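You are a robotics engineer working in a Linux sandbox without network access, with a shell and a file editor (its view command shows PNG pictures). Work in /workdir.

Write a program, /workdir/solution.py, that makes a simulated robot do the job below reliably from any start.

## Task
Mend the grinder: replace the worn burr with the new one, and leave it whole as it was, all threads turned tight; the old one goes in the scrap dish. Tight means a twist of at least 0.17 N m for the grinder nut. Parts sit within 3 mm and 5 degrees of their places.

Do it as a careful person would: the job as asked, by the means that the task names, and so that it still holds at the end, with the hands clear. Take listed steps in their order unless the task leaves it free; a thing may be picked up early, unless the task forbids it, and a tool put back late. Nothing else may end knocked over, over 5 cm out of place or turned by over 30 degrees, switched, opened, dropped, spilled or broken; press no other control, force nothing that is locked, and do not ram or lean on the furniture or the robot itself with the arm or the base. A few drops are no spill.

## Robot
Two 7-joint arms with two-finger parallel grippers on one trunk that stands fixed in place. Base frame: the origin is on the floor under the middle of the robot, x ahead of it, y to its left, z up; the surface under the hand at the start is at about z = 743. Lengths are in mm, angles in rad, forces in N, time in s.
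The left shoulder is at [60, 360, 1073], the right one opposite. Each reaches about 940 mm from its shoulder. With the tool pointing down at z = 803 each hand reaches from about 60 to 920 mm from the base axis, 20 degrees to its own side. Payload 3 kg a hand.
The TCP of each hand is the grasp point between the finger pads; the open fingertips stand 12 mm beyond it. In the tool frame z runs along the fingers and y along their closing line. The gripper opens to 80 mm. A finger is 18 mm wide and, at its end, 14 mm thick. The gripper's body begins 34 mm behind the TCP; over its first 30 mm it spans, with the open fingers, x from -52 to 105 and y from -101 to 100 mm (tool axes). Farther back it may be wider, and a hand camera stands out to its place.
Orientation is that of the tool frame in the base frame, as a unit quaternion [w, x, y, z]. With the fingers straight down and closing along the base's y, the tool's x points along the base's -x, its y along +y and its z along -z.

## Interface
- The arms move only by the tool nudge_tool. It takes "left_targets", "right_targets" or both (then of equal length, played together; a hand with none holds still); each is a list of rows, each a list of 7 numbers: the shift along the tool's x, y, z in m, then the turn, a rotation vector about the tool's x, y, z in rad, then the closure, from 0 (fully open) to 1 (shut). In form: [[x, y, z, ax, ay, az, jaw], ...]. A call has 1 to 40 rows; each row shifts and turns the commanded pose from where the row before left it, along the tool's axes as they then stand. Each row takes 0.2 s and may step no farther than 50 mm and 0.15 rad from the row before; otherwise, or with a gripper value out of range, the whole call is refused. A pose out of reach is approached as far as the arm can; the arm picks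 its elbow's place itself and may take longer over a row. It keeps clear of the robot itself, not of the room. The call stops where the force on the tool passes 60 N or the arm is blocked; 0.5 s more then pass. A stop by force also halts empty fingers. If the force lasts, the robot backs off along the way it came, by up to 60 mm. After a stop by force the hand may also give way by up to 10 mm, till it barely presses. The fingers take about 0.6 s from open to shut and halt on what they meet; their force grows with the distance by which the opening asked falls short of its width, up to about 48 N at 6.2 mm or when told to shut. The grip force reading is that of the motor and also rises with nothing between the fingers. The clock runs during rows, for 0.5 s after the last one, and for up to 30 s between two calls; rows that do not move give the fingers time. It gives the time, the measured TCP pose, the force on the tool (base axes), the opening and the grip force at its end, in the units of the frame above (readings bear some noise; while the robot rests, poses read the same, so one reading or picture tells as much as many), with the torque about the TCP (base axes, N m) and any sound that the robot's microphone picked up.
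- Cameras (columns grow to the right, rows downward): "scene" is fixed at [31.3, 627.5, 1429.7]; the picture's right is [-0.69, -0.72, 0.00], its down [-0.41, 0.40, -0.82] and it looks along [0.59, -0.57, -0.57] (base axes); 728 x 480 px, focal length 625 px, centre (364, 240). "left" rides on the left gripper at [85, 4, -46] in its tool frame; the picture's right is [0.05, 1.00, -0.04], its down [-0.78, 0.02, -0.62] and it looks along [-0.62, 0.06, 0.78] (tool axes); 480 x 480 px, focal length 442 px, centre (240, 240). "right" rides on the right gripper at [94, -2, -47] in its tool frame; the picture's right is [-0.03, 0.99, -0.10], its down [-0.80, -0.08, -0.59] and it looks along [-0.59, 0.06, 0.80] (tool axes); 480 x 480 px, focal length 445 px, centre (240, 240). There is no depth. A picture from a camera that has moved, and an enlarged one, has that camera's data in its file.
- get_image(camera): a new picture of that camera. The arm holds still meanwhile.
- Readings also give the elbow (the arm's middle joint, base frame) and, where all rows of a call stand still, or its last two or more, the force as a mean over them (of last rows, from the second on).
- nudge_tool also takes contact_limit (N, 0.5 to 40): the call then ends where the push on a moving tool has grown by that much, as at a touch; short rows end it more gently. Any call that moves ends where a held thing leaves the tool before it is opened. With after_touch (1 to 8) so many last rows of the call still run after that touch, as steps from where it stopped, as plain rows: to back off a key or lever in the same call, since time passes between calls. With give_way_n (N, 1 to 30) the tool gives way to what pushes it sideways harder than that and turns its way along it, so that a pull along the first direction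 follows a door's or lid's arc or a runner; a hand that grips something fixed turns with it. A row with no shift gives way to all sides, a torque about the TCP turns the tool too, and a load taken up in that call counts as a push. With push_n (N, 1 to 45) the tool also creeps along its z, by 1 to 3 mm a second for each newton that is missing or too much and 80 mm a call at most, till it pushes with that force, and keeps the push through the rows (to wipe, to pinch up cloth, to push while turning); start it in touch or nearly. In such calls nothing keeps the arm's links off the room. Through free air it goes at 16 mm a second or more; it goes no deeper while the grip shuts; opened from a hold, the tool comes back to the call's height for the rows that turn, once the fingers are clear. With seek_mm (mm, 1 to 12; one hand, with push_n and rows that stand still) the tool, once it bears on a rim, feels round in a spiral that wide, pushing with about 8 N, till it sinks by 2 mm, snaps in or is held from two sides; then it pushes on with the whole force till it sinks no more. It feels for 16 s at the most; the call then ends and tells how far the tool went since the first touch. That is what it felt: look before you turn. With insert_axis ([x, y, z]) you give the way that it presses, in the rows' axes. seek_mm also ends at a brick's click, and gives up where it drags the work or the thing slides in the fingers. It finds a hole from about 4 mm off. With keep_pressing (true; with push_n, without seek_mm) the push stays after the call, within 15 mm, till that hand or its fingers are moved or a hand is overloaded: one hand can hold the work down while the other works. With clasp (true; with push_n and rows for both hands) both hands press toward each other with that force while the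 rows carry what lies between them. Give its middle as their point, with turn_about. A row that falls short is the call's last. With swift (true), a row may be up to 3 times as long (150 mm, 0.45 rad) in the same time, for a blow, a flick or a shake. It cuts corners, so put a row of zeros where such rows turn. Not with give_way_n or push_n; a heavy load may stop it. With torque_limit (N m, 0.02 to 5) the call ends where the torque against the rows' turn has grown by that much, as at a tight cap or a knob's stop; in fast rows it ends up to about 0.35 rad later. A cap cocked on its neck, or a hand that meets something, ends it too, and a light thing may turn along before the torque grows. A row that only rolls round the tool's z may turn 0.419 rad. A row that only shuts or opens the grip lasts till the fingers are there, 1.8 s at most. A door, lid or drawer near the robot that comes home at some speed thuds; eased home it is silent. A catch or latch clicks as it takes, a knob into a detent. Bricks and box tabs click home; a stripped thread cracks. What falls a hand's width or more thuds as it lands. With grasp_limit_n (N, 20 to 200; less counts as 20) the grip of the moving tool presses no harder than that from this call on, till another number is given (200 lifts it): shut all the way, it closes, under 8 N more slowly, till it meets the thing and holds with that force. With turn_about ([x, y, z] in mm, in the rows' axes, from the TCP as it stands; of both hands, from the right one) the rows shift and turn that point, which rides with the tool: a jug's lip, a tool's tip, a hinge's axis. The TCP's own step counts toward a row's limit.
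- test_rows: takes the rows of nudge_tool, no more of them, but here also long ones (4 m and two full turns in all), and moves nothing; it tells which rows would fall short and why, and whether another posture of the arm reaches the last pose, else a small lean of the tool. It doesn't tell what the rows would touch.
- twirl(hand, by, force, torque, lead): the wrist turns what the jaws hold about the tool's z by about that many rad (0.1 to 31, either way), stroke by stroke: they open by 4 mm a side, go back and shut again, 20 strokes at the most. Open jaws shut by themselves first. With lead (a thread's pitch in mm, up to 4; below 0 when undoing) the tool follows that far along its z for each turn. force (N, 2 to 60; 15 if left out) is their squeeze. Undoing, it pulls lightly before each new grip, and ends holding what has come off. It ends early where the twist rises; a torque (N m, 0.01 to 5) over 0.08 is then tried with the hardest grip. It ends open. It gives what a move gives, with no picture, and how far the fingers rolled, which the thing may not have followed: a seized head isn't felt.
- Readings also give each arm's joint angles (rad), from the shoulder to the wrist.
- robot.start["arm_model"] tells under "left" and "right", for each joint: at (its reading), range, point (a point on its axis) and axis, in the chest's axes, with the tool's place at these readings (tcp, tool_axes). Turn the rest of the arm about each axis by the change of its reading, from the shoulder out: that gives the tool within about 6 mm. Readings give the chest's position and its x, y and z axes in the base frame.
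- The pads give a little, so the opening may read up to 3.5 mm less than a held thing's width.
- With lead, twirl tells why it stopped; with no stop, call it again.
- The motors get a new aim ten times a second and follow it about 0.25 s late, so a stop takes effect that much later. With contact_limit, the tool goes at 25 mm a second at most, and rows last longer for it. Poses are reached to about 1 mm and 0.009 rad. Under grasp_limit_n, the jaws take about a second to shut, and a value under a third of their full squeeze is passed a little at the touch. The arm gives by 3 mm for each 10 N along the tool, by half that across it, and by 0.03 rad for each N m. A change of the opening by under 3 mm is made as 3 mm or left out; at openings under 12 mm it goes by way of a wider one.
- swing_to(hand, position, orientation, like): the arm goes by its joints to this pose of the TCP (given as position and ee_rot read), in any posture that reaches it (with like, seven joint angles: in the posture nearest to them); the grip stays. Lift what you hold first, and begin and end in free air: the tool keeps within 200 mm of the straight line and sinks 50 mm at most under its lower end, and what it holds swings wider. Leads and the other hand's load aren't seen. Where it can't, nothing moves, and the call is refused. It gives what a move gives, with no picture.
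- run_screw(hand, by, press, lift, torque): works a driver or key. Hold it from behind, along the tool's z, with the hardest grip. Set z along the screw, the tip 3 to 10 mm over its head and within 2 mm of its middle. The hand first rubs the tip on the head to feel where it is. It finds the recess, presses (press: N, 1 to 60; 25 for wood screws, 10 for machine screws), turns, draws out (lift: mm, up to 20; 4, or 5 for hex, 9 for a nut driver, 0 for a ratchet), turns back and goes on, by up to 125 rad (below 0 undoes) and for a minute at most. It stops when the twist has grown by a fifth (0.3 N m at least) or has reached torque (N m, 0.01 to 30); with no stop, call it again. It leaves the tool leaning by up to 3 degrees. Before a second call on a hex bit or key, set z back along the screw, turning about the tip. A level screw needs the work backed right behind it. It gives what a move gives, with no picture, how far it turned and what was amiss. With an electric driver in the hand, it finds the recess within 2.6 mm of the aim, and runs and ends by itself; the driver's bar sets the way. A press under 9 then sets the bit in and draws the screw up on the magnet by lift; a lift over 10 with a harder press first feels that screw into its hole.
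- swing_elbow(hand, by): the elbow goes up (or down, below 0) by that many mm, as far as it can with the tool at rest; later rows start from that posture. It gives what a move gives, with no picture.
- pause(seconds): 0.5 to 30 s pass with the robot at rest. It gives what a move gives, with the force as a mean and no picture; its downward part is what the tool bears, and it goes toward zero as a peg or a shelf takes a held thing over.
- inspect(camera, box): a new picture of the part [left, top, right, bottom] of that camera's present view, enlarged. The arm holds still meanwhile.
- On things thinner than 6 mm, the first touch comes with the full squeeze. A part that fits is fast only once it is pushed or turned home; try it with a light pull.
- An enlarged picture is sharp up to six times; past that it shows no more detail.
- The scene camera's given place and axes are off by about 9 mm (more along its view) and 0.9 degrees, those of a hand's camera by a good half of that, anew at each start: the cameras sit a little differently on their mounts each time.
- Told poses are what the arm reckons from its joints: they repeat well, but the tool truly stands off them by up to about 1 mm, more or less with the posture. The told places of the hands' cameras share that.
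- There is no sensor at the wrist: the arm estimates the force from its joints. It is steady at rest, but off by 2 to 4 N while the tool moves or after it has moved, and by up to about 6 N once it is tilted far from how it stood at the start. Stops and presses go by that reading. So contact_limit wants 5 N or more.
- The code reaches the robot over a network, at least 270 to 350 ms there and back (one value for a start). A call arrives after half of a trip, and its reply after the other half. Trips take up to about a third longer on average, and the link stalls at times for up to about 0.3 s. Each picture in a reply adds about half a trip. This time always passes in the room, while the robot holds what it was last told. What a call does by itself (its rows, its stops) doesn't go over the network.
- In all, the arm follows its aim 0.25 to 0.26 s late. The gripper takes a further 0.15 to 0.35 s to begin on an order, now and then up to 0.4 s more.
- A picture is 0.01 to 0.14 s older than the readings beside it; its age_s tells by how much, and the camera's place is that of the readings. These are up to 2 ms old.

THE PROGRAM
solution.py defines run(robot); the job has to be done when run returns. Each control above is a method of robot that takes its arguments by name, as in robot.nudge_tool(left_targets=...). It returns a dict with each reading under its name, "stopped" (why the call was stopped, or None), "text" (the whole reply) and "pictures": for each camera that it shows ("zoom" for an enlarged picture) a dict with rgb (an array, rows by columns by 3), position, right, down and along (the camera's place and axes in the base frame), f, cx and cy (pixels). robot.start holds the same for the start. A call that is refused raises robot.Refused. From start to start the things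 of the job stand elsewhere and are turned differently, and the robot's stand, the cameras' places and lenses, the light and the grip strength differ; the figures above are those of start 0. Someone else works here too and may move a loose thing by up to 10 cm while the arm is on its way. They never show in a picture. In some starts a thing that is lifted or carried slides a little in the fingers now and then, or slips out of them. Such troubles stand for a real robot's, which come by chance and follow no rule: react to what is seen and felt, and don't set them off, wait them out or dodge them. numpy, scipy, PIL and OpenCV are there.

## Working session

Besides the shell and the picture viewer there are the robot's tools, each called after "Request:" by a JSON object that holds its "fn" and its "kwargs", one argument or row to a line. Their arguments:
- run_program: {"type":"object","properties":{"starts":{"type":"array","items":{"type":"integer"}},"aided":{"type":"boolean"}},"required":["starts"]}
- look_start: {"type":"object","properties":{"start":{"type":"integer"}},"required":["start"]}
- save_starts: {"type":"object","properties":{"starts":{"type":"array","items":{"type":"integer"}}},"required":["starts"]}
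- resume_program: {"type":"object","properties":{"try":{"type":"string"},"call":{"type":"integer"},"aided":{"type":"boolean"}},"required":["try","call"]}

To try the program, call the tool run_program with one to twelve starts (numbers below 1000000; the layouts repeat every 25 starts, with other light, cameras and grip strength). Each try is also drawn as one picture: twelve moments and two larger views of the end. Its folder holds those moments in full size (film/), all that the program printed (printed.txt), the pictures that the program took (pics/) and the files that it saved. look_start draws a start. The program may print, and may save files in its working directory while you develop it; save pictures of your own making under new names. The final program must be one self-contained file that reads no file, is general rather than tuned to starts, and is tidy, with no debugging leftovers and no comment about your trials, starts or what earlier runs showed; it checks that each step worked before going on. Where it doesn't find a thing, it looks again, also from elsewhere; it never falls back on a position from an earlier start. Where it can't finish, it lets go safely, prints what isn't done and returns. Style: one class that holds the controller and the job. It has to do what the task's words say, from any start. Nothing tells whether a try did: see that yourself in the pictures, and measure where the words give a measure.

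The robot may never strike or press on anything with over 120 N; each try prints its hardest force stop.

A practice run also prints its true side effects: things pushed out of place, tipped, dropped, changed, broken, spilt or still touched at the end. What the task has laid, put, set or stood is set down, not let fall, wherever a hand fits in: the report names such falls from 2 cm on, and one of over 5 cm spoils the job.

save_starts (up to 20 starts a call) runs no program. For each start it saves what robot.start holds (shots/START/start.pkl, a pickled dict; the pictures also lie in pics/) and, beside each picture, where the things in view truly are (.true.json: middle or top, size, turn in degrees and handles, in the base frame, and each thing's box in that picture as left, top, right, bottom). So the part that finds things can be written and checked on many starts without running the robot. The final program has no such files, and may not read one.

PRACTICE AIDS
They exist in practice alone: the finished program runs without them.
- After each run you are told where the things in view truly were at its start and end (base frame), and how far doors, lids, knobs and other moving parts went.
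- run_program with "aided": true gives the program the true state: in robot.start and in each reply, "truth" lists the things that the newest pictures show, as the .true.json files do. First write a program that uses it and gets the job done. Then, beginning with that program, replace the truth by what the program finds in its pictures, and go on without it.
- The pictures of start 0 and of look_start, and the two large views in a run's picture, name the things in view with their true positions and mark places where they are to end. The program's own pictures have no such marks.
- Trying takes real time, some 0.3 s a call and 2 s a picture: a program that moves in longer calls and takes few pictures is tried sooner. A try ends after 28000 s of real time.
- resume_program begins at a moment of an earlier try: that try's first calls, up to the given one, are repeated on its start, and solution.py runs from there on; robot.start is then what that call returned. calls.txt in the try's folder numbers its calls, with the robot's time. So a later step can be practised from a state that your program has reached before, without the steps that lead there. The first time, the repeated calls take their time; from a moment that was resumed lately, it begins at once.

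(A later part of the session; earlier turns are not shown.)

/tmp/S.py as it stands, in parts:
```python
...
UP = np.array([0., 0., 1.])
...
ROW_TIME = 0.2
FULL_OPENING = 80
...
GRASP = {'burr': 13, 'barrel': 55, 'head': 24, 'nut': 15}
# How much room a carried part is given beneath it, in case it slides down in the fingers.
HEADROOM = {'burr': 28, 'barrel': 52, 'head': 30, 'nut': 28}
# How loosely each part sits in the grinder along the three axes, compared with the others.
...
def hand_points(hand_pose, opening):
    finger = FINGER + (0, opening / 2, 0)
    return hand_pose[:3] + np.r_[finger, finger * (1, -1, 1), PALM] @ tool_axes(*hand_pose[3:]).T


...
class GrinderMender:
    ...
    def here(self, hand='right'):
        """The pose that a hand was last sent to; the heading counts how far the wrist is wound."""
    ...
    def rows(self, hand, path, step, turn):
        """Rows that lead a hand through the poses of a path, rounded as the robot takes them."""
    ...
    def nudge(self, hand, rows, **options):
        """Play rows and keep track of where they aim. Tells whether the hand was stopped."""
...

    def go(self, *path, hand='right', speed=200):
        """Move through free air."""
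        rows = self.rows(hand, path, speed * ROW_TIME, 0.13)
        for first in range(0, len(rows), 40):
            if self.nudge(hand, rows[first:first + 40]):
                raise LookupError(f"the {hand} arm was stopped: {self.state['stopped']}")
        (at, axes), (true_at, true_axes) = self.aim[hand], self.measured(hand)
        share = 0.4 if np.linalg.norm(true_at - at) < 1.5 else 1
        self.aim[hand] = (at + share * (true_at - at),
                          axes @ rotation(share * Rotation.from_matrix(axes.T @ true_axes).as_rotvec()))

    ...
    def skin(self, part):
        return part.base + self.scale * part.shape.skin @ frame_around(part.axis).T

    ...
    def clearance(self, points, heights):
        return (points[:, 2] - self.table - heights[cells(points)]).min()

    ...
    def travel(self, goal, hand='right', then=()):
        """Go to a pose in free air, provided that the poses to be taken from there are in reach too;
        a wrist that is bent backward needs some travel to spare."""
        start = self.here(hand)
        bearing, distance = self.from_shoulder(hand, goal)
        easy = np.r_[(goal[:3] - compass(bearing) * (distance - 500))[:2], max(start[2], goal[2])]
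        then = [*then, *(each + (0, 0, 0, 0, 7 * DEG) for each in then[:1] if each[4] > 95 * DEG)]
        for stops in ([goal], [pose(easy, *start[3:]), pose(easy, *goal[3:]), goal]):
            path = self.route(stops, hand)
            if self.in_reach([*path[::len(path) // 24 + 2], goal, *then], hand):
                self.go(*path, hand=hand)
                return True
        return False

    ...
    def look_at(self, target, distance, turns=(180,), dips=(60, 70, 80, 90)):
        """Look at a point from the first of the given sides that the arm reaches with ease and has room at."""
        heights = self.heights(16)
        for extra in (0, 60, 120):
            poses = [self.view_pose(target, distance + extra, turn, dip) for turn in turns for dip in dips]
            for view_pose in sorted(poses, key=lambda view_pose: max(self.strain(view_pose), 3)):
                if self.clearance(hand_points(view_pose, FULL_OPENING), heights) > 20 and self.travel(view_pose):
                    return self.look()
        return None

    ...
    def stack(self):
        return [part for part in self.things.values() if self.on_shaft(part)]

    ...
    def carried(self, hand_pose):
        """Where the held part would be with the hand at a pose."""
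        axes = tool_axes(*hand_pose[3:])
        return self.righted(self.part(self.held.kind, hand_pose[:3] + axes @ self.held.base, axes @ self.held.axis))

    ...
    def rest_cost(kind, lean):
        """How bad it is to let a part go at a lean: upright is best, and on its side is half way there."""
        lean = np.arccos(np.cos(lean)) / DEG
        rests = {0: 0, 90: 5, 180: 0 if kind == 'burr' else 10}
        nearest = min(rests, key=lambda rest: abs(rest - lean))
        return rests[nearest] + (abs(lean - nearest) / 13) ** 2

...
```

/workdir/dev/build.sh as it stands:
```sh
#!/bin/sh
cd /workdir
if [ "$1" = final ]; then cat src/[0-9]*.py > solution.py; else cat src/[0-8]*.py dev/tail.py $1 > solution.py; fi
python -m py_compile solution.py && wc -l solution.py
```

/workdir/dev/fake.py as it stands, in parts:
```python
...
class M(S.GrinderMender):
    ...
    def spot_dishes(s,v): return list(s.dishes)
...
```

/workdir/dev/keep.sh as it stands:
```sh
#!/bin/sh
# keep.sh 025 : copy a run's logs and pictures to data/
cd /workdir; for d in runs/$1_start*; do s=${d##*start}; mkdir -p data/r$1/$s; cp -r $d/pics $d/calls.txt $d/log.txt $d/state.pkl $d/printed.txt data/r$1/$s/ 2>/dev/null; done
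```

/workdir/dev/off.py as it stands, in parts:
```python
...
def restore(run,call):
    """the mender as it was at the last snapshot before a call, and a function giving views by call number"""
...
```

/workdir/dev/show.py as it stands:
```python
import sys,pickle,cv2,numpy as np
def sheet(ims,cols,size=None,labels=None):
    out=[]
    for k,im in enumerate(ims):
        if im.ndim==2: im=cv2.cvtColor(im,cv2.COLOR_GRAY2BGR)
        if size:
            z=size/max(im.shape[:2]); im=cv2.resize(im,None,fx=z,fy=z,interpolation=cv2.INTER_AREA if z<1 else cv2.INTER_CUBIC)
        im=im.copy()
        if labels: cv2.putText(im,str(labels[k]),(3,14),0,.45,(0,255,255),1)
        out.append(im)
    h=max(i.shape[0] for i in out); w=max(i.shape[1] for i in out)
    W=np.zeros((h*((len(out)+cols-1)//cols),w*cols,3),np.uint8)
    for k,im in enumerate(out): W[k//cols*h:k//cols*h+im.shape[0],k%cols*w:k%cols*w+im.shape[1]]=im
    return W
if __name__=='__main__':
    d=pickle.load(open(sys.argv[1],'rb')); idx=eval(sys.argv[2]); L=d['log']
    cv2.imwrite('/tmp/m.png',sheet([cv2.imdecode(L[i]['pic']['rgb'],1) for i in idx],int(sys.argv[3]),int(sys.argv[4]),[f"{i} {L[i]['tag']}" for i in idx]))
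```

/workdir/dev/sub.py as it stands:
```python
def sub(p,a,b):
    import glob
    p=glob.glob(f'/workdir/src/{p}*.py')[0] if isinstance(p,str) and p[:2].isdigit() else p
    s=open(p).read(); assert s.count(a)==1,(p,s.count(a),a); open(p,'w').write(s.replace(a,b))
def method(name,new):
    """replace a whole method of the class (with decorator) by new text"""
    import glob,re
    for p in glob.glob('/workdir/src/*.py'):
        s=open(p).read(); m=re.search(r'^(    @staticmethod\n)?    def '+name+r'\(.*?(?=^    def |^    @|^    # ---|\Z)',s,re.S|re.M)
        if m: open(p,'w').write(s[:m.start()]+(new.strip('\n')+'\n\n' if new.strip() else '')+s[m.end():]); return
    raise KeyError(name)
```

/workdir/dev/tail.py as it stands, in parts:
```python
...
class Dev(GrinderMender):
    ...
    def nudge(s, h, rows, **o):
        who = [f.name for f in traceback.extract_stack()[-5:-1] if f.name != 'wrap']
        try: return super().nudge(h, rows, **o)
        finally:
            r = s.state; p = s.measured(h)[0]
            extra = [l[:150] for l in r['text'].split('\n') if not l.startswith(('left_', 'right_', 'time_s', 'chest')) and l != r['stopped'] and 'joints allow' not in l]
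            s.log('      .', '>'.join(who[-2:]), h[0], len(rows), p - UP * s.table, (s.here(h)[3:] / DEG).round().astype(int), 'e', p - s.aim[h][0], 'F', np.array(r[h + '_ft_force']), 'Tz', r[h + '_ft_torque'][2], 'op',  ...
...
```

```bash
cd /workdir && python - <<'E'
import sys; sys.path.insert(0,'dev')
from off import *
m,V=restore('033_start14',380)
for k in (377,381):
    v=V(k); v.opening=35; m.dishes={}; print(k,m.spot_dishes([v]))
from sub import *
sub('50',"""        heights = self.heights(16)
        for extra""","""        heights = self.heights(16)
        if not self.held:
            self.opening['right'] = FULL_OPENING
        for extra""")
sub('60',"{0: 0, 90: 5, 180: 0 if kind == 'burr' else 10}","{0: 0, 90: 9, 180: 0 if kind == 'burr' else 18}")
sub('20',"""    def go(self, *path, hand='right', speed=200):""","""    def go(self, *path, hand='right', speed=200, **options):""")
sub('20',"""            if self.nudge(hand, rows[first:first + 40]):
                raise""","""            if self.nudge(hand, rows[first:first + 40], **options):
                raise""")
method('route','''
    def envelope(self, hand_pose, hand):
        """Points of a hand and its load, lowered by the room that they are given."""
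        load = self.held if hand == 'right' else None
        points = hand_points(hand_pose, load.width if load else FULL_OPENING) - UP * HEADROOM['hand']
        return np.r_[points, self.skin(self.carried(hand_pose))[::5] - UP * HEADROOM[load.kind]] if load else points

    def route(self, stops, hand):
        """Poses, a row apart, that lead through the stops and over whatever stands in the way."""
        heights = self.heights(16, hand=hand)
        path = [self.here(hand)]
        for stop in stops:
            change = stop - path[-1]
            count = np.ceil(max(np.linalg.norm(change[:3]) / 10, np.hypot(*change[3:]) / 0.05, 1))
            path += list(np.linspace(path[-1], stop, int(count) + 1)[1:])
        path = np.array(path)
        needed = path[:, 2] + [max(0, -self.clearance(self.envelope(between, hand), heights)) for between in path]
        places = np.arange(len(path))
        lifted = path.copy()
        lifted[:, 2] = (needed - 16 * np.abs(places - places[:, None])).max(1)
        path = np.r_[path[:1], lifted, path[-1:]]
        change = np.diff(path, axis=0)
        times = np.r_[0, np.cumsum(np.maximum(np.linalg.norm(change[:, :3], axis=1) / (130 if self.held else 190),
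                                              np.hypot(change[:, 3], change[:, 4]) / 0.62) + 1e-6)]
        moments = np.linspace(0, times[-1], int(times[-1] / ROW_TIME) + 2)[1:]
        return np.stack([np.interp(moments, times, column) for column in path.T], 1)

    def follow(self, path, hand):
        """Go along a route: briskly at first, and by feel from where it leads down among the things."""
        lows = np.array([self.envelope(each, hand)[:, 2].min() for each in (self.here(hand), *path)]) - self.table
        first = np.argmax(np.r_[(np.diff(lows) < -2) & (lows[1:] < 140), True])
        self.go(*path[:first], hand=hand)
        self.go(*path[first:], hand=hand, speed=25, contact_limit=15)
''')
sub('40',"""                self.go(*path, hand=hand)
                return True""","""                self.follow(path, hand)
                return True""")
sub('00',"""# How much room a carried part is given beneath it, in case it slides down in the fingers.
HEADROOM = {'burr'""","""# How much room is left beneath a travelling hand, and beneath a carried part, which may slide in the fingers.
HEADROOM = {'hand': 28, 'burr'""")
E
python dev/fake.py "[0,1,6]" 2>&1 | cut -c1-600
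```

```text
377 []
381 []
The grinder is mended.
0 [401.  62.] sim 495 cpu 8 P nut h142 d90 z163 s0.6 | R [ 148 -162] h190 d90 z12 s0.2 t0 | P head h180 d90 z130 s0.0 | R [  88 -281] h190 d90 z21 s0.2 t0 | P barr h60 d10 z74 s0.0 | R [238 -72] h70 d10 z52 s0.2 t0 | P worn h45 d22 z39 s0.2 | R [148  69] h70 d46 z26 s0.2 t24 | P new  h245 d50 z21 s2.8 | P barr h60 d10 z54 s0.0 | P head h180 d90 z23 s0.0 | P nut h180 d90 z15 s0.0
The grinder is mended.
1 [500. -80.] sim 520 cpu 8 P nut h172 d90 z157 s0.1 | R [ 139 -139] h190 d90 z12 s0.2 t0 | P head h180 d90 z125 s0.0 | R [  19 -230] h190 d90 z21 s0.2 t0 | P barr h60 d10 z71 s0.0 | R [  20 -409] h70 d10 z50 s0.2 t0 | P worn h60 d22 z35 s0.0 | R [187 101] h50 d32 z20 s0.2 t10 | P new  h165 d44 z27 s2.5 | P barr h60 d10 z52 s0.0 | P head h180 d90 z23 s0.0 | P nut h180 d90 z14 s0.0
The grinder is mended.
6 [764. -15.] sim 513 cpu 8 P nut h220 d90 z160 s3.4 | R [ -64 -234] h190 d90 z12 s0.2 t0 | P head h180 d90 z127 s2.7 | R [-184 -204] h190 d90 z21 s0.2 t0 | P barr h45 d10 z73 s0.2 | R [-123 -384] h70 d10 z51 s0.2 t0 | P worn h30 d22 z36 s0.5 | R [-149  -17] h70 d32 z21 s0.2 t10 | P new  h60 d26 z28 s0.0 | P barr h60 d10 z53 s0.0 | P head h180 d90 z23 s0.0 | P nut h180 d90 z14 s0.0
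```

```bash
cd /workdir; sed -i "s/and 'joints allow' not in l/and 'joints allow' not in l and 'stops so far' not in l/" dev/tail.py; dev/build.sh
```

```text
1497 solution.py
```

Request:
{"fn": "run_program", "kwargs": {
  "starts": [55,57,58,59,60,61,62,63,64,65,66,67],
  "aided": true
}}

```text
start 55: the program ran to its end; ended at 806 s after 352 calls; force stops 0; side effects: none; picture: runs/034_start55/film.png
truly, at the start (base frame, mm): grinder foot middle [433.0, 46.0, 815.0], turned -160.0 degrees; burr middle [427.0, 172.0, 753.0], turned -108.0 degrees; grinder barrel middle [433.0, 46.0, 804.0], turned -160.0 degrees; grinder head middle [433.0, 46.0, 862.0], turned -160.0 degrees; grinder nut middle [433.0, 46.0, 891.0], turned 86.0 degrees; mill scrap top [581.0, 90.0, 744.0], turned -50.0 degrees; spares dish middle [417.0, 159.0, 746.0], turned -68.0 degrees; scrap dish middle [581.0, 90.0, 746.0], turned -50.0 degrees; box leaflet middle [935.0, -306.0, 877.0], turned -80.0 degrees
truly, at the end (base frame, mm): grinder foot middle [433.0, 44.0, 815.0], turned -160.0 degrees; burr middle [434.0, 44.0, 768.0], turned -164.0 degrees; grinder barrel middle [434.0, 44.0, 804.0], turned -147.0 degrees; grinder head middle [434.0, 44.0, 862.0], turned -148.0 degrees; grinder nut middle [433.0, 44.0, 889.0], turned -134.0 degrees; worn burr middle [582.0, 92.0, 753.0], turned -156.0 degrees; mill scrap top [581.0, 90.0, 744.0], turned -50.0 degrees; spares dish middle [417.0, 159.0, 746.0], turned -68.0 degrees; scrap dish middle [581.0, 90.0, 746.0], turned -50.0 degrees
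The grinder is mended.

start 57: the program ran to its end; ended at 818 s after 347 calls; force stops 0; side effects: none; picture: runs/034_start57/film.png
truly, at the start (base frame, mm): grinder foot middle [477.0, 57.0, 824.0], turned -114.0 degrees; burr middle [317.0, 22.0, 761.0], turned -19.0 degrees; grinder barrel middle [477.0, 57.0, 813.0], turned -114.0 degrees; grinder head middle [477.0, 57.0, 871.0], turned -114.0 degrees; grinder nut middle [477.0, 57.0, 900.0], turned 96.0 degrees; box leaflet middle [878.0, -322.0, 879.0], turned -81.0 degrees; scrap dish middle [515.0, 201.0, 754.0], turned -75.0 degrees; grinder leaflet middle [779.0, 107.0, 879.0], turned -84.0 degrees
truly, at the end (base frame, mm): grinder foot middle [480.0, 54.0, 824.0], turned -115.0 degrees; grinder barrel middle [480.0, 53.0, 813.0], turned -104.0 degrees; grinder head middle [480.0, 54.0, 871.0], turned -104.0 degrees; grinder nut middle [480.0, 54.0, 899.0], turned -154.0 degrees; worn burr middle [519.0, 205.0, 761.0], turned -63.0 degrees; mill scrap top [516.0, 201.0, 752.0], turned -75.0 degrees; grinder leaflet middle [779.0, 107.0, 879.0], turned -84.0 degrees; scrap dish middle [516.0, 201.0, 754.0], turned -75.0 degrees; spares dish middle [346.0, 26.0, 754.0], turned -81.0 degrees
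The grinder is mended.

start 58: the program ran to its end; ended at 886 s after 354 calls; force stops 0; side effects: none; picture: runs/034_start58/film.png
truly, at the start (base frame, mm): grinder foot middle [435.0, -60.0, 827.0], turned -118.0 degrees; burr middle [350.0, 141.0, 761.0], turned -74.0 degrees; grinder barrel middle [435.0, -60.0, 815.0], turned -118.0 degrees; grinder head middle [435.0, -60.0, 876.0], turned -118.0 degrees; grinder nut middle [435.0, -60.0, 906.0], turned 31.0 degrees; mill scrap top [535.0, 123.0, 752.0], turned -95.0 degrees; scrap dish middle [535.0, 123.0, 754.0], turned -95.0 degrees; spares dish middle [357.0, 114.0, 754.0], turned -99.0 degrees; box leaflet middle [762.0, -432.0, 885.0], turned -93.0 degrees; grinder leaflet middle [809.0, 5.0, 885.0], turned -92.0 degrees
truly, at the end (base frame, mm): grinder foot middle [434.0, -62.0, 827.0], turned -120.0 degrees; grinder barrel middle [435.0, -62.0, 815.0], turned -111.0 degrees; grinder head middle [434.0, -62.0, 876.0], turned -108.0 degrees; grinder nut middle [434.0, -62.0, 904.0], turned -167.0 degrees; worn burr middle [535.0, 122.0, 761.0], turned -157.0 degrees; mill scrap top [535.0, 125.0, 752.0], turned -94.0 degrees; spares dish middle [357.0, 114.0, 754.0], turned -99.0 degrees; scrap dish middle [535.0, 125.0, 754.0], turned -94.0 degrees
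The grinder is mended.

start 59: the program ran to its end; ended at 879 s after 350 calls; force stops 0; side effects: none; picture: runs/034_start59/film.png
truly, at the start (base frame, mm): grinder foot middle [658.0, -89.0, 814.0], turned -34.0 degrees; burr middle [565.0, 49.0, 749.0], turned -24.0 degrees; grinder barrel middle [658.0, -89.0, 802.0], turned -34.0 degrees; grinder head middle [658.0, -89.0, 862.0], turned -34.0 degrees; grinder nut middle [658.0, -89.0, 891.0], turned -34.0 degrees; mill scrap top [773.0, 24.0, 740.0], turned -73.0 degrees; spares dish middle [570.0, 35.0, 742.0], turned -69.0 degrees
truly, at the end (base frame, mm): grinder foot middle [661.0, -91.0, 814.0], turned -35.0 degrees; burr middle [662.0, -91.0, 765.0], turned -5.0 degrees; grinder barrel middle [663.0, -92.0, 802.0], turned -19.0 degrees; grinder head middle [662.0, -91.0, 862.0], turned -19.0 degrees; grinder nut middle [661.0, -91.0, 890.0], turned -100.0 degrees; worn burr middle [773.0, 27.0, 759.0], turned 129.0 degrees; mill scrap top [773.0, 24.0, 740.0], turned -73.0 degrees; spares dish middle [570.0, 35.0, 742.0], turned -69.0 degrees
The grinder is mended.

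start 60: the program ran to its end; ended at 894 s after 359 calls; force stops 0; side effects: none; picture: runs/034_start60/film.png
truly, at the start (base frame, mm): grinder foot middle [501.0, 32.0, 825.0], turned -81.0 degrees; burr middle [401.0, 138.0, 760.0], turned -119.0 degrees; grinder barrel middle [501.0, 32.0, 813.0], turned -81.0 degrees; grinder head middle [501.0, 32.0, 873.0], turned -81.0 degrees; grinder nut middle [501.0, 32.0, 903.0], turned -163.0 degrees; mill scrap top [558.0, 224.0, 750.0], turned 105.0 degrees; scrap dish middle [558.0, 224.0, 752.0], turned 105.0 degrees; grinder leaflet middle [860.0, 223.0, 884.0], turned -78.0 degrees; spares dish middle [424.0, 132.0, 752.0], turned -66.0 degrees
truly, at the end (base frame, mm): grinder foot middle [503.0, 30.0, 825.0], turned -82.0 degrees; grinder barrel middle [503.0, 30.0, 813.0], turned -71.0 degrees; grinder head middle [503.0, 30.0, 873.0], turned -69.0 degrees; grinder nut middle [503.0, 30.0, 902.0], turned -39.0 degrees; worn burr middle [556.0, 225.0, 760.0], turned -63.0 degrees; mill scrap top [558.0, 224.0, 750.0], turned 105.0 degrees; spares dish middle [424.0, 132.0, 752.0], turned -66.0 degrees; scrap dish middle [558.0, 224.0, 752.0], turned 105.0 degrees
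The grinder is mended.

start 61: the program ran to its end; ended at 959 s after 411 calls; force stops 0; side effects: none; picture: runs/034_start61/film.png
truly, at the start (base frame, mm): grinder foot middle [514.0, -139.0, 813.0], turned -116.0 degrees; burr middle [384.0, -16.0, 744.0], turned -72.0 degrees; grinder barrel middle [514.0, -139.0, 801.0], turned -116.0 degrees; grinder head middle [514.0, -139.0, 864.0], turned -116.0 degrees; grinder nut middle [514.0, -139.0, 895.0], turned 177.0 degrees; mill scrap top [552.0, 15.0, 734.0], turned -97.0 degrees; spares dish middle [412.0, -21.0, 736.0], turned -107.0 degrees
truly, at the end (base frame, mm): grinder foot middle [512.0, -141.0, 813.0], turned -119.0 degrees; burr middle [513.0, -141.0, 761.0], turned -63.0 degrees; grinder barrel middle [514.0, -141.0, 801.0], turned -110.0 degrees; grinder head middle [513.0, -141.0, 864.0], turned -97.0 degrees; grinder nut middle [512.0, -141.0, 894.0], turned -163.0 degrees; worn burr middle [553.0, 15.0, 744.0], turned -134.0 degrees; mill scrap top [552.0, 15.0, 734.0], turned -97.0 degrees; scrap dish middle [552.0, 15.0, 736.0], turned -97.0 degrees; spares dish middle [412.0, -21.0, 736.0], turned -107.0 degrees
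Trying again: the head slipped out of the fingers.
Trying again: the nut slipped out of the fingers.
The grinder is mended.

start 62: the program ran to its end; ended at 942 s after 363 calls; force stops 0; side effects: none; picture: runs/034_start62/film.png
truly, at the start (base frame, mm): grinder foot middle [513.0, 28.0, 818.0], turned -41.0 degrees; burr middle [336.0, 95.0, 751.0], turned -8.0 degrees; grinder barrel middle [513.0, 28.0, 806.0], turned -41.0 degrees; grinder head middle [513.0, 28.0, 868.0], turned -41.0 degrees; grinder nut middle [513.0, 28.0, 897.0], turned -41.0 degrees; mill scrap top [521.0, 143.0, 742.0], turned -74.0 degrees; scrap dish middle [521.0, 143.0, 744.0], turned -74.0 degrees
truly, at the end (base frame, mm): grinder foot middle [515.0, 26.0, 818.0], turned -42.0 degrees; grinder barrel middle [514.0, 26.0, 806.0], turned -30.0 degrees; grinder head middle [515.0, 26.0, 868.0], turned -31.0 degrees; grinder nut middle [515.0, 26.0, 897.0], turned 1.0 degrees; worn burr middle [515.0, 145.0, 751.0], turned 141.0 degrees; mill scrap top [520.0, 144.0, 742.0], turned -74.0 degrees; scrap dish middle [520.0, 144.0, 744.0], turned -74.0 degrees; spares dish middle [347.0, 82.0, 744.0], turned -67.0 degrees; grinder leaflet middle [825.0, 114.0, 874.0], turned -78.0 degrees
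The grinder is mended.

start 63: the program ran to its end; ended at 908 s after 368 calls; force stops 0; side effects: none; picture: runs/034_start63/film.png
truly, at the start (base frame, mm): grinder foot middle [347.0, -161.0, 828.0], turned -85.0 degrees; burr middle [385.0, 0.0, 761.0], turned 37.0 degrees; grinder barrel middle [347.0, -161.0, 816.0], turned -85.0 degrees; grinder head middle [347.0, -161.0, 877.0], turned -85.0 degrees; grinder nut middle [347.0, -161.0, 906.0], turned -85.0 degrees; mill scrap top [520.0, -149.0, 752.0], turned -133.0 degrees; spares dish middle [372.0, -7.0, 754.0], turned -98.0 degrees; scrap dish middle [520.0, -149.0, 754.0], turned -133.0 degrees; box leaflet middle [772.0, -620.0, 885.0], turned -95.0 degrees; grinder leaflet middle [809.0, -186.0, 885.0], turned -95.0 degrees
truly, at the end (base frame, mm): grinder foot middle [350.0, -170.0, 828.0], turned -84.0 degrees; burr middle [350.0, -171.0, 778.0], turned -27.0 degrees; grinder barrel middle [350.0, -171.0, 816.0], turned -80.0 degrees; grinder head middle [350.0, -170.0, 877.0], turned -80.0 degrees; grinder nut middle [350.0, -170.0, 906.0], turned -57.0 degrees; worn burr middle [520.0, -149.0, 761.0], turned -95.0 degrees; mill scrap top [520.0, -149.0, 752.0], turned -133.0 degrees; scrap dish middle [520.0, -149.0, 754.0], turned -133.0 degrees; spares dish middle [372.0, -7.0, 754.0], turned -98.0 degrees
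Trying again: the head is not where it was.
The grinder is mended.

start 64: the program ran to its end; ended at 895 s after 359 calls; force stops 0; side effects: none; picture: runs/034_start64/film.png
truly, at the start (base frame, mm): grinder foot middle [713.0, -97.0, 811.0], turned -3.0 degrees; burr middle [525.0, -7.0, 746.0], turned -18.0 degrees; grinder barrel middle [713.0, -97.0, 799.0], turned -3.0 degrees; grinder head middle [713.0, -97.0, 859.0], turned -3.0 degrees; grinder nut middle [713.0, -97.0, 887.0], turned -3.0 degrees; mill scrap top [699.0, 134.0, 737.0], turned -19.0 degrees; spares dish middle [544.0, -27.0, 739.0], turned -36.0 degrees; scrap dish middle [699.0, 134.0, 739.0], turned -19.0 degrees
truly, at the end (base frame, mm): grinder foot middle [715.0, -99.0, 811.0], turned -6.0 degrees; burr middle [715.0, -99.0, 762.0], turned 116.0 degrees; grinder barrel middle [716.0, -99.0, 799.0], turned -7.0 degrees; grinder head middle [715.0, -99.0, 859.0], turned 0.0 degrees; grinder nut middle [715.0, -99.0, 887.0], turned 37.0 degrees; worn burr middle [699.0, 133.0, 746.0], turned -19.0 degrees; mill scrap top [699.0, 134.0, 737.0], turned -19.0 degrees; spares dish middle [544.0, -27.0, 739.0], turned -36.0 degrees
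The grinder is mended.

start 65: the program ran to its end; ended at 823 s after 340 calls; force stops 0; side effects: none; picture: runs/034_start65/film.png
truly, at the start (base frame, mm): grinder foot middle [579.0, 74.0, 820.0], turned -83.0 degrees; burr middle [460.0, 78.0, 753.0], turned -166.0 degrees; grinder barrel middle [579.0, 74.0, 808.0], turned -83.0 degrees; grinder head middle [579.0, 74.0, 870.0], turned -83.0 degrees; grinder nut middle [579.0, 74.0, 899.0], turned -83.0 degrees; mill scrap top [685.0, 120.0, 744.0], turned -66.0 degrees
truly, at the end (base frame, mm): grinder foot middle [581.0, 72.0, 820.0], turned -83.0 degrees; grinder barrel middle [581.0, 72.0, 808.0], turned -75.0 degrees; grinder head middle [581.0, 72.0, 870.0], turned -76.0 degrees; grinder nut middle [581.0, 72.0, 899.0], turned -19.0 degrees; worn burr middle [685.0, 123.0, 753.0], turned -74.0 degrees; mill scrap top [685.0, 120.0, 744.0], turned -66.0 degrees; spares dish middle [467.0, 96.0, 746.0], turned -36.0 degrees; scrap dish middle [685.0, 120.0, 746.0], turned -66.0 degrees
The grinder is mended.

start 66: the program ran to its end; ended at 933 s after 369 calls; force stops 0; side effects: none; picture: runs/034_start66/film.png
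truly, at the start (base frame, mm): grinder foot middle [714.0, -8.0, 814.0], turned -96.0 degrees; burr middle [504.0, 39.0, 750.0], turned -7.0 degrees; grinder barrel middle [714.0, -8.0, 802.0], turned -96.0 degrees; grinder head middle [714.0, -8.0, 861.0], turned -96.0 degrees; grinder nut middle [714.0, -8.0, 890.0], turned -144.0 degrees; mill scrap top [744.0, 132.0, 741.0], turned -77.0 degrees; spares dish middle [520.0, 15.0, 743.0], turned -130.0 degrees; scrap dish middle [744.0, 132.0, 743.0], turned -77.0 degrees
truly, at the end (base frame, mm): grinder foot middle [716.0, -11.0, 814.0], turned -99.0 degrees; grinder barrel middle [716.0, -12.0, 802.0], turned -90.0 degrees; grinder head middle [716.0, -12.0, 861.0], turned -86.0 degrees; grinder nut middle [716.0, -11.0, 888.0], turned -89.0 degrees; worn burr middle [741.0, 133.0, 750.0], turned 165.0 degrees; mill scrap top [745.0, 132.0, 741.0], turned -77.0 degrees; spares dish middle [520.0, 15.0, 743.0], turned -130.0 degrees; scrap dish middle [745.0, 132.0, 743.0], turned -77.0 degrees
The grinder is mended.

start 67: the program ran to its end; ended at 835 s after 339 calls; force stops 0; side effects: none; picture: runs/034_start67/film.png
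truly, at the start (base frame, mm): grinder foot middle [554.0, -223.0, 826.0], turned -75.0 degrees; burr middle [412.0, 19.0, 762.0], turned 17.0 degrees; grinder barrel middle [554.0, -223.0, 814.0], turned -75.0 degrees; grinder head middle [554.0, -223.0, 873.0], turned -75.0 degrees; grinder nut middle [554.0, -223.0, 902.0], turned 167.0 degrees; mill scrap top [570.0, -58.0, 753.0], turned -129.0 degrees; scrap dish middle [570.0, -58.0, 755.0], turned -129.0 degrees; spares dish middle [426.0, 26.0, 755.0], turned -118.0 degrees
truly, at the end (base frame, mm): grinder foot middle [553.0, -225.0, 826.0], turned -73.0 degrees; grinder barrel middle [553.0, -225.0, 814.0], turned -62.0 degrees; grinder head middle [553.0, -226.0, 873.0], turned -60.0 degrees; grinder nut middle [553.0, -225.0, 901.0], turned -79.0 degrees; worn burr middle [571.0, -59.0, 762.0], turned -10.0 degrees; mill scrap top [570.0, -58.0, 753.0], turned -129.0 degrees; scrap dish middle [570.0, -58.0, 755.0], turned -129.0 degrees
The grinder is mended.
```

```bash
cd /workdir; dev/keep.sh 034; cat dev/drift.py | head -30; for s in 57 59 63 66 64; do echo "== $s"; grep -A1 "TRUE grinder foot" runs/034_start$s/log.txt | grep "TRUE grinder foot" | while read l; do n=${l%% *}; echo "$l" | cut -c1-75 | tr -d '\n'; grep "^$n .* \. " runs/034_start$s/log.txt | awk '{print "  ",$4,$5}'; done; done
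```

```text
import sys,re,collections,numpy as np
C=collections.Counter(); N=collections.Counter(); ex=collections.defaultdict(list)
for run in sys.argv[1:]:
    L=open(f'/workdir/runs/{run}/log.txt').read().split('\n'); pend=[]; pos={}; k=0
    for l in L:
        m=re.search(r'TRUE (grinder foot|grinder barrel) \[(.*?)\] tilt (\S+)',l)
        if m:
            p=np.array(eval(m[2])); 
            if m[1] in pos: pend.append((m[1][8:],(p-pos[m[1]]).astype(int).tolist(),float(m[3])))
            pos[m[1]]=p
        elif ' . ' in l:
            w=l.split(); key=w[3]+' '+w[4]
            if key=='grip>grip l': key+=' op%d'%(float(re.search(r' op (\S+)',l)[1])//10)
            N[key]+=1
            if pend and (w[4]=='l' or 'nut' in key): C[key]+=1; ex[key].append((run[9:],w[0],pend))
            pend=[]
for k in C:
    print(k,C[k],'/',N[k])
    for e in sorted(ex[k],key=lambda e:-max(np.abs(p[1]).max() for p in e[2]))[:5]: print('     ',e)
== 57
== 59
== 63
#101 283s     TRUE grinder foot [352.0, -171.0, 828.0] tilt 0 yaw -85.0   stop_steadying>grip l
#351 877s     TRUE grinder foot [350.0, -170.0, 828.0] tilt 0 yaw -84.0   stop_steadying>grip l
== 66
== 64
```

```bash
cd /workdir && ls && wc -l src/* && cat dev/build.sh
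```

```text
__pycache__
data
dev
pics
runs
shots
solution.py
src
start0
  180 src/00_head.py
   27 src/10_init.py
   87 src/20_motion.py
  183 src/30_vision.py
  150 src/40_room.py
  301 src/50_finding.py
  233 src/60_handling.py
  126 src/70_nut.py
  144 src/80_job.py
    3 src/99_run.py
 1434 total
#!/bin/sh
cd /workdir
if [ "$1" = final ]; then cat src/[0-9]*.py > solution.py; else cat src/[0-8]*.py dev/tail.py $1 > solution.py; fi
python -m py_compile solution.py && wc -l solution.py
```

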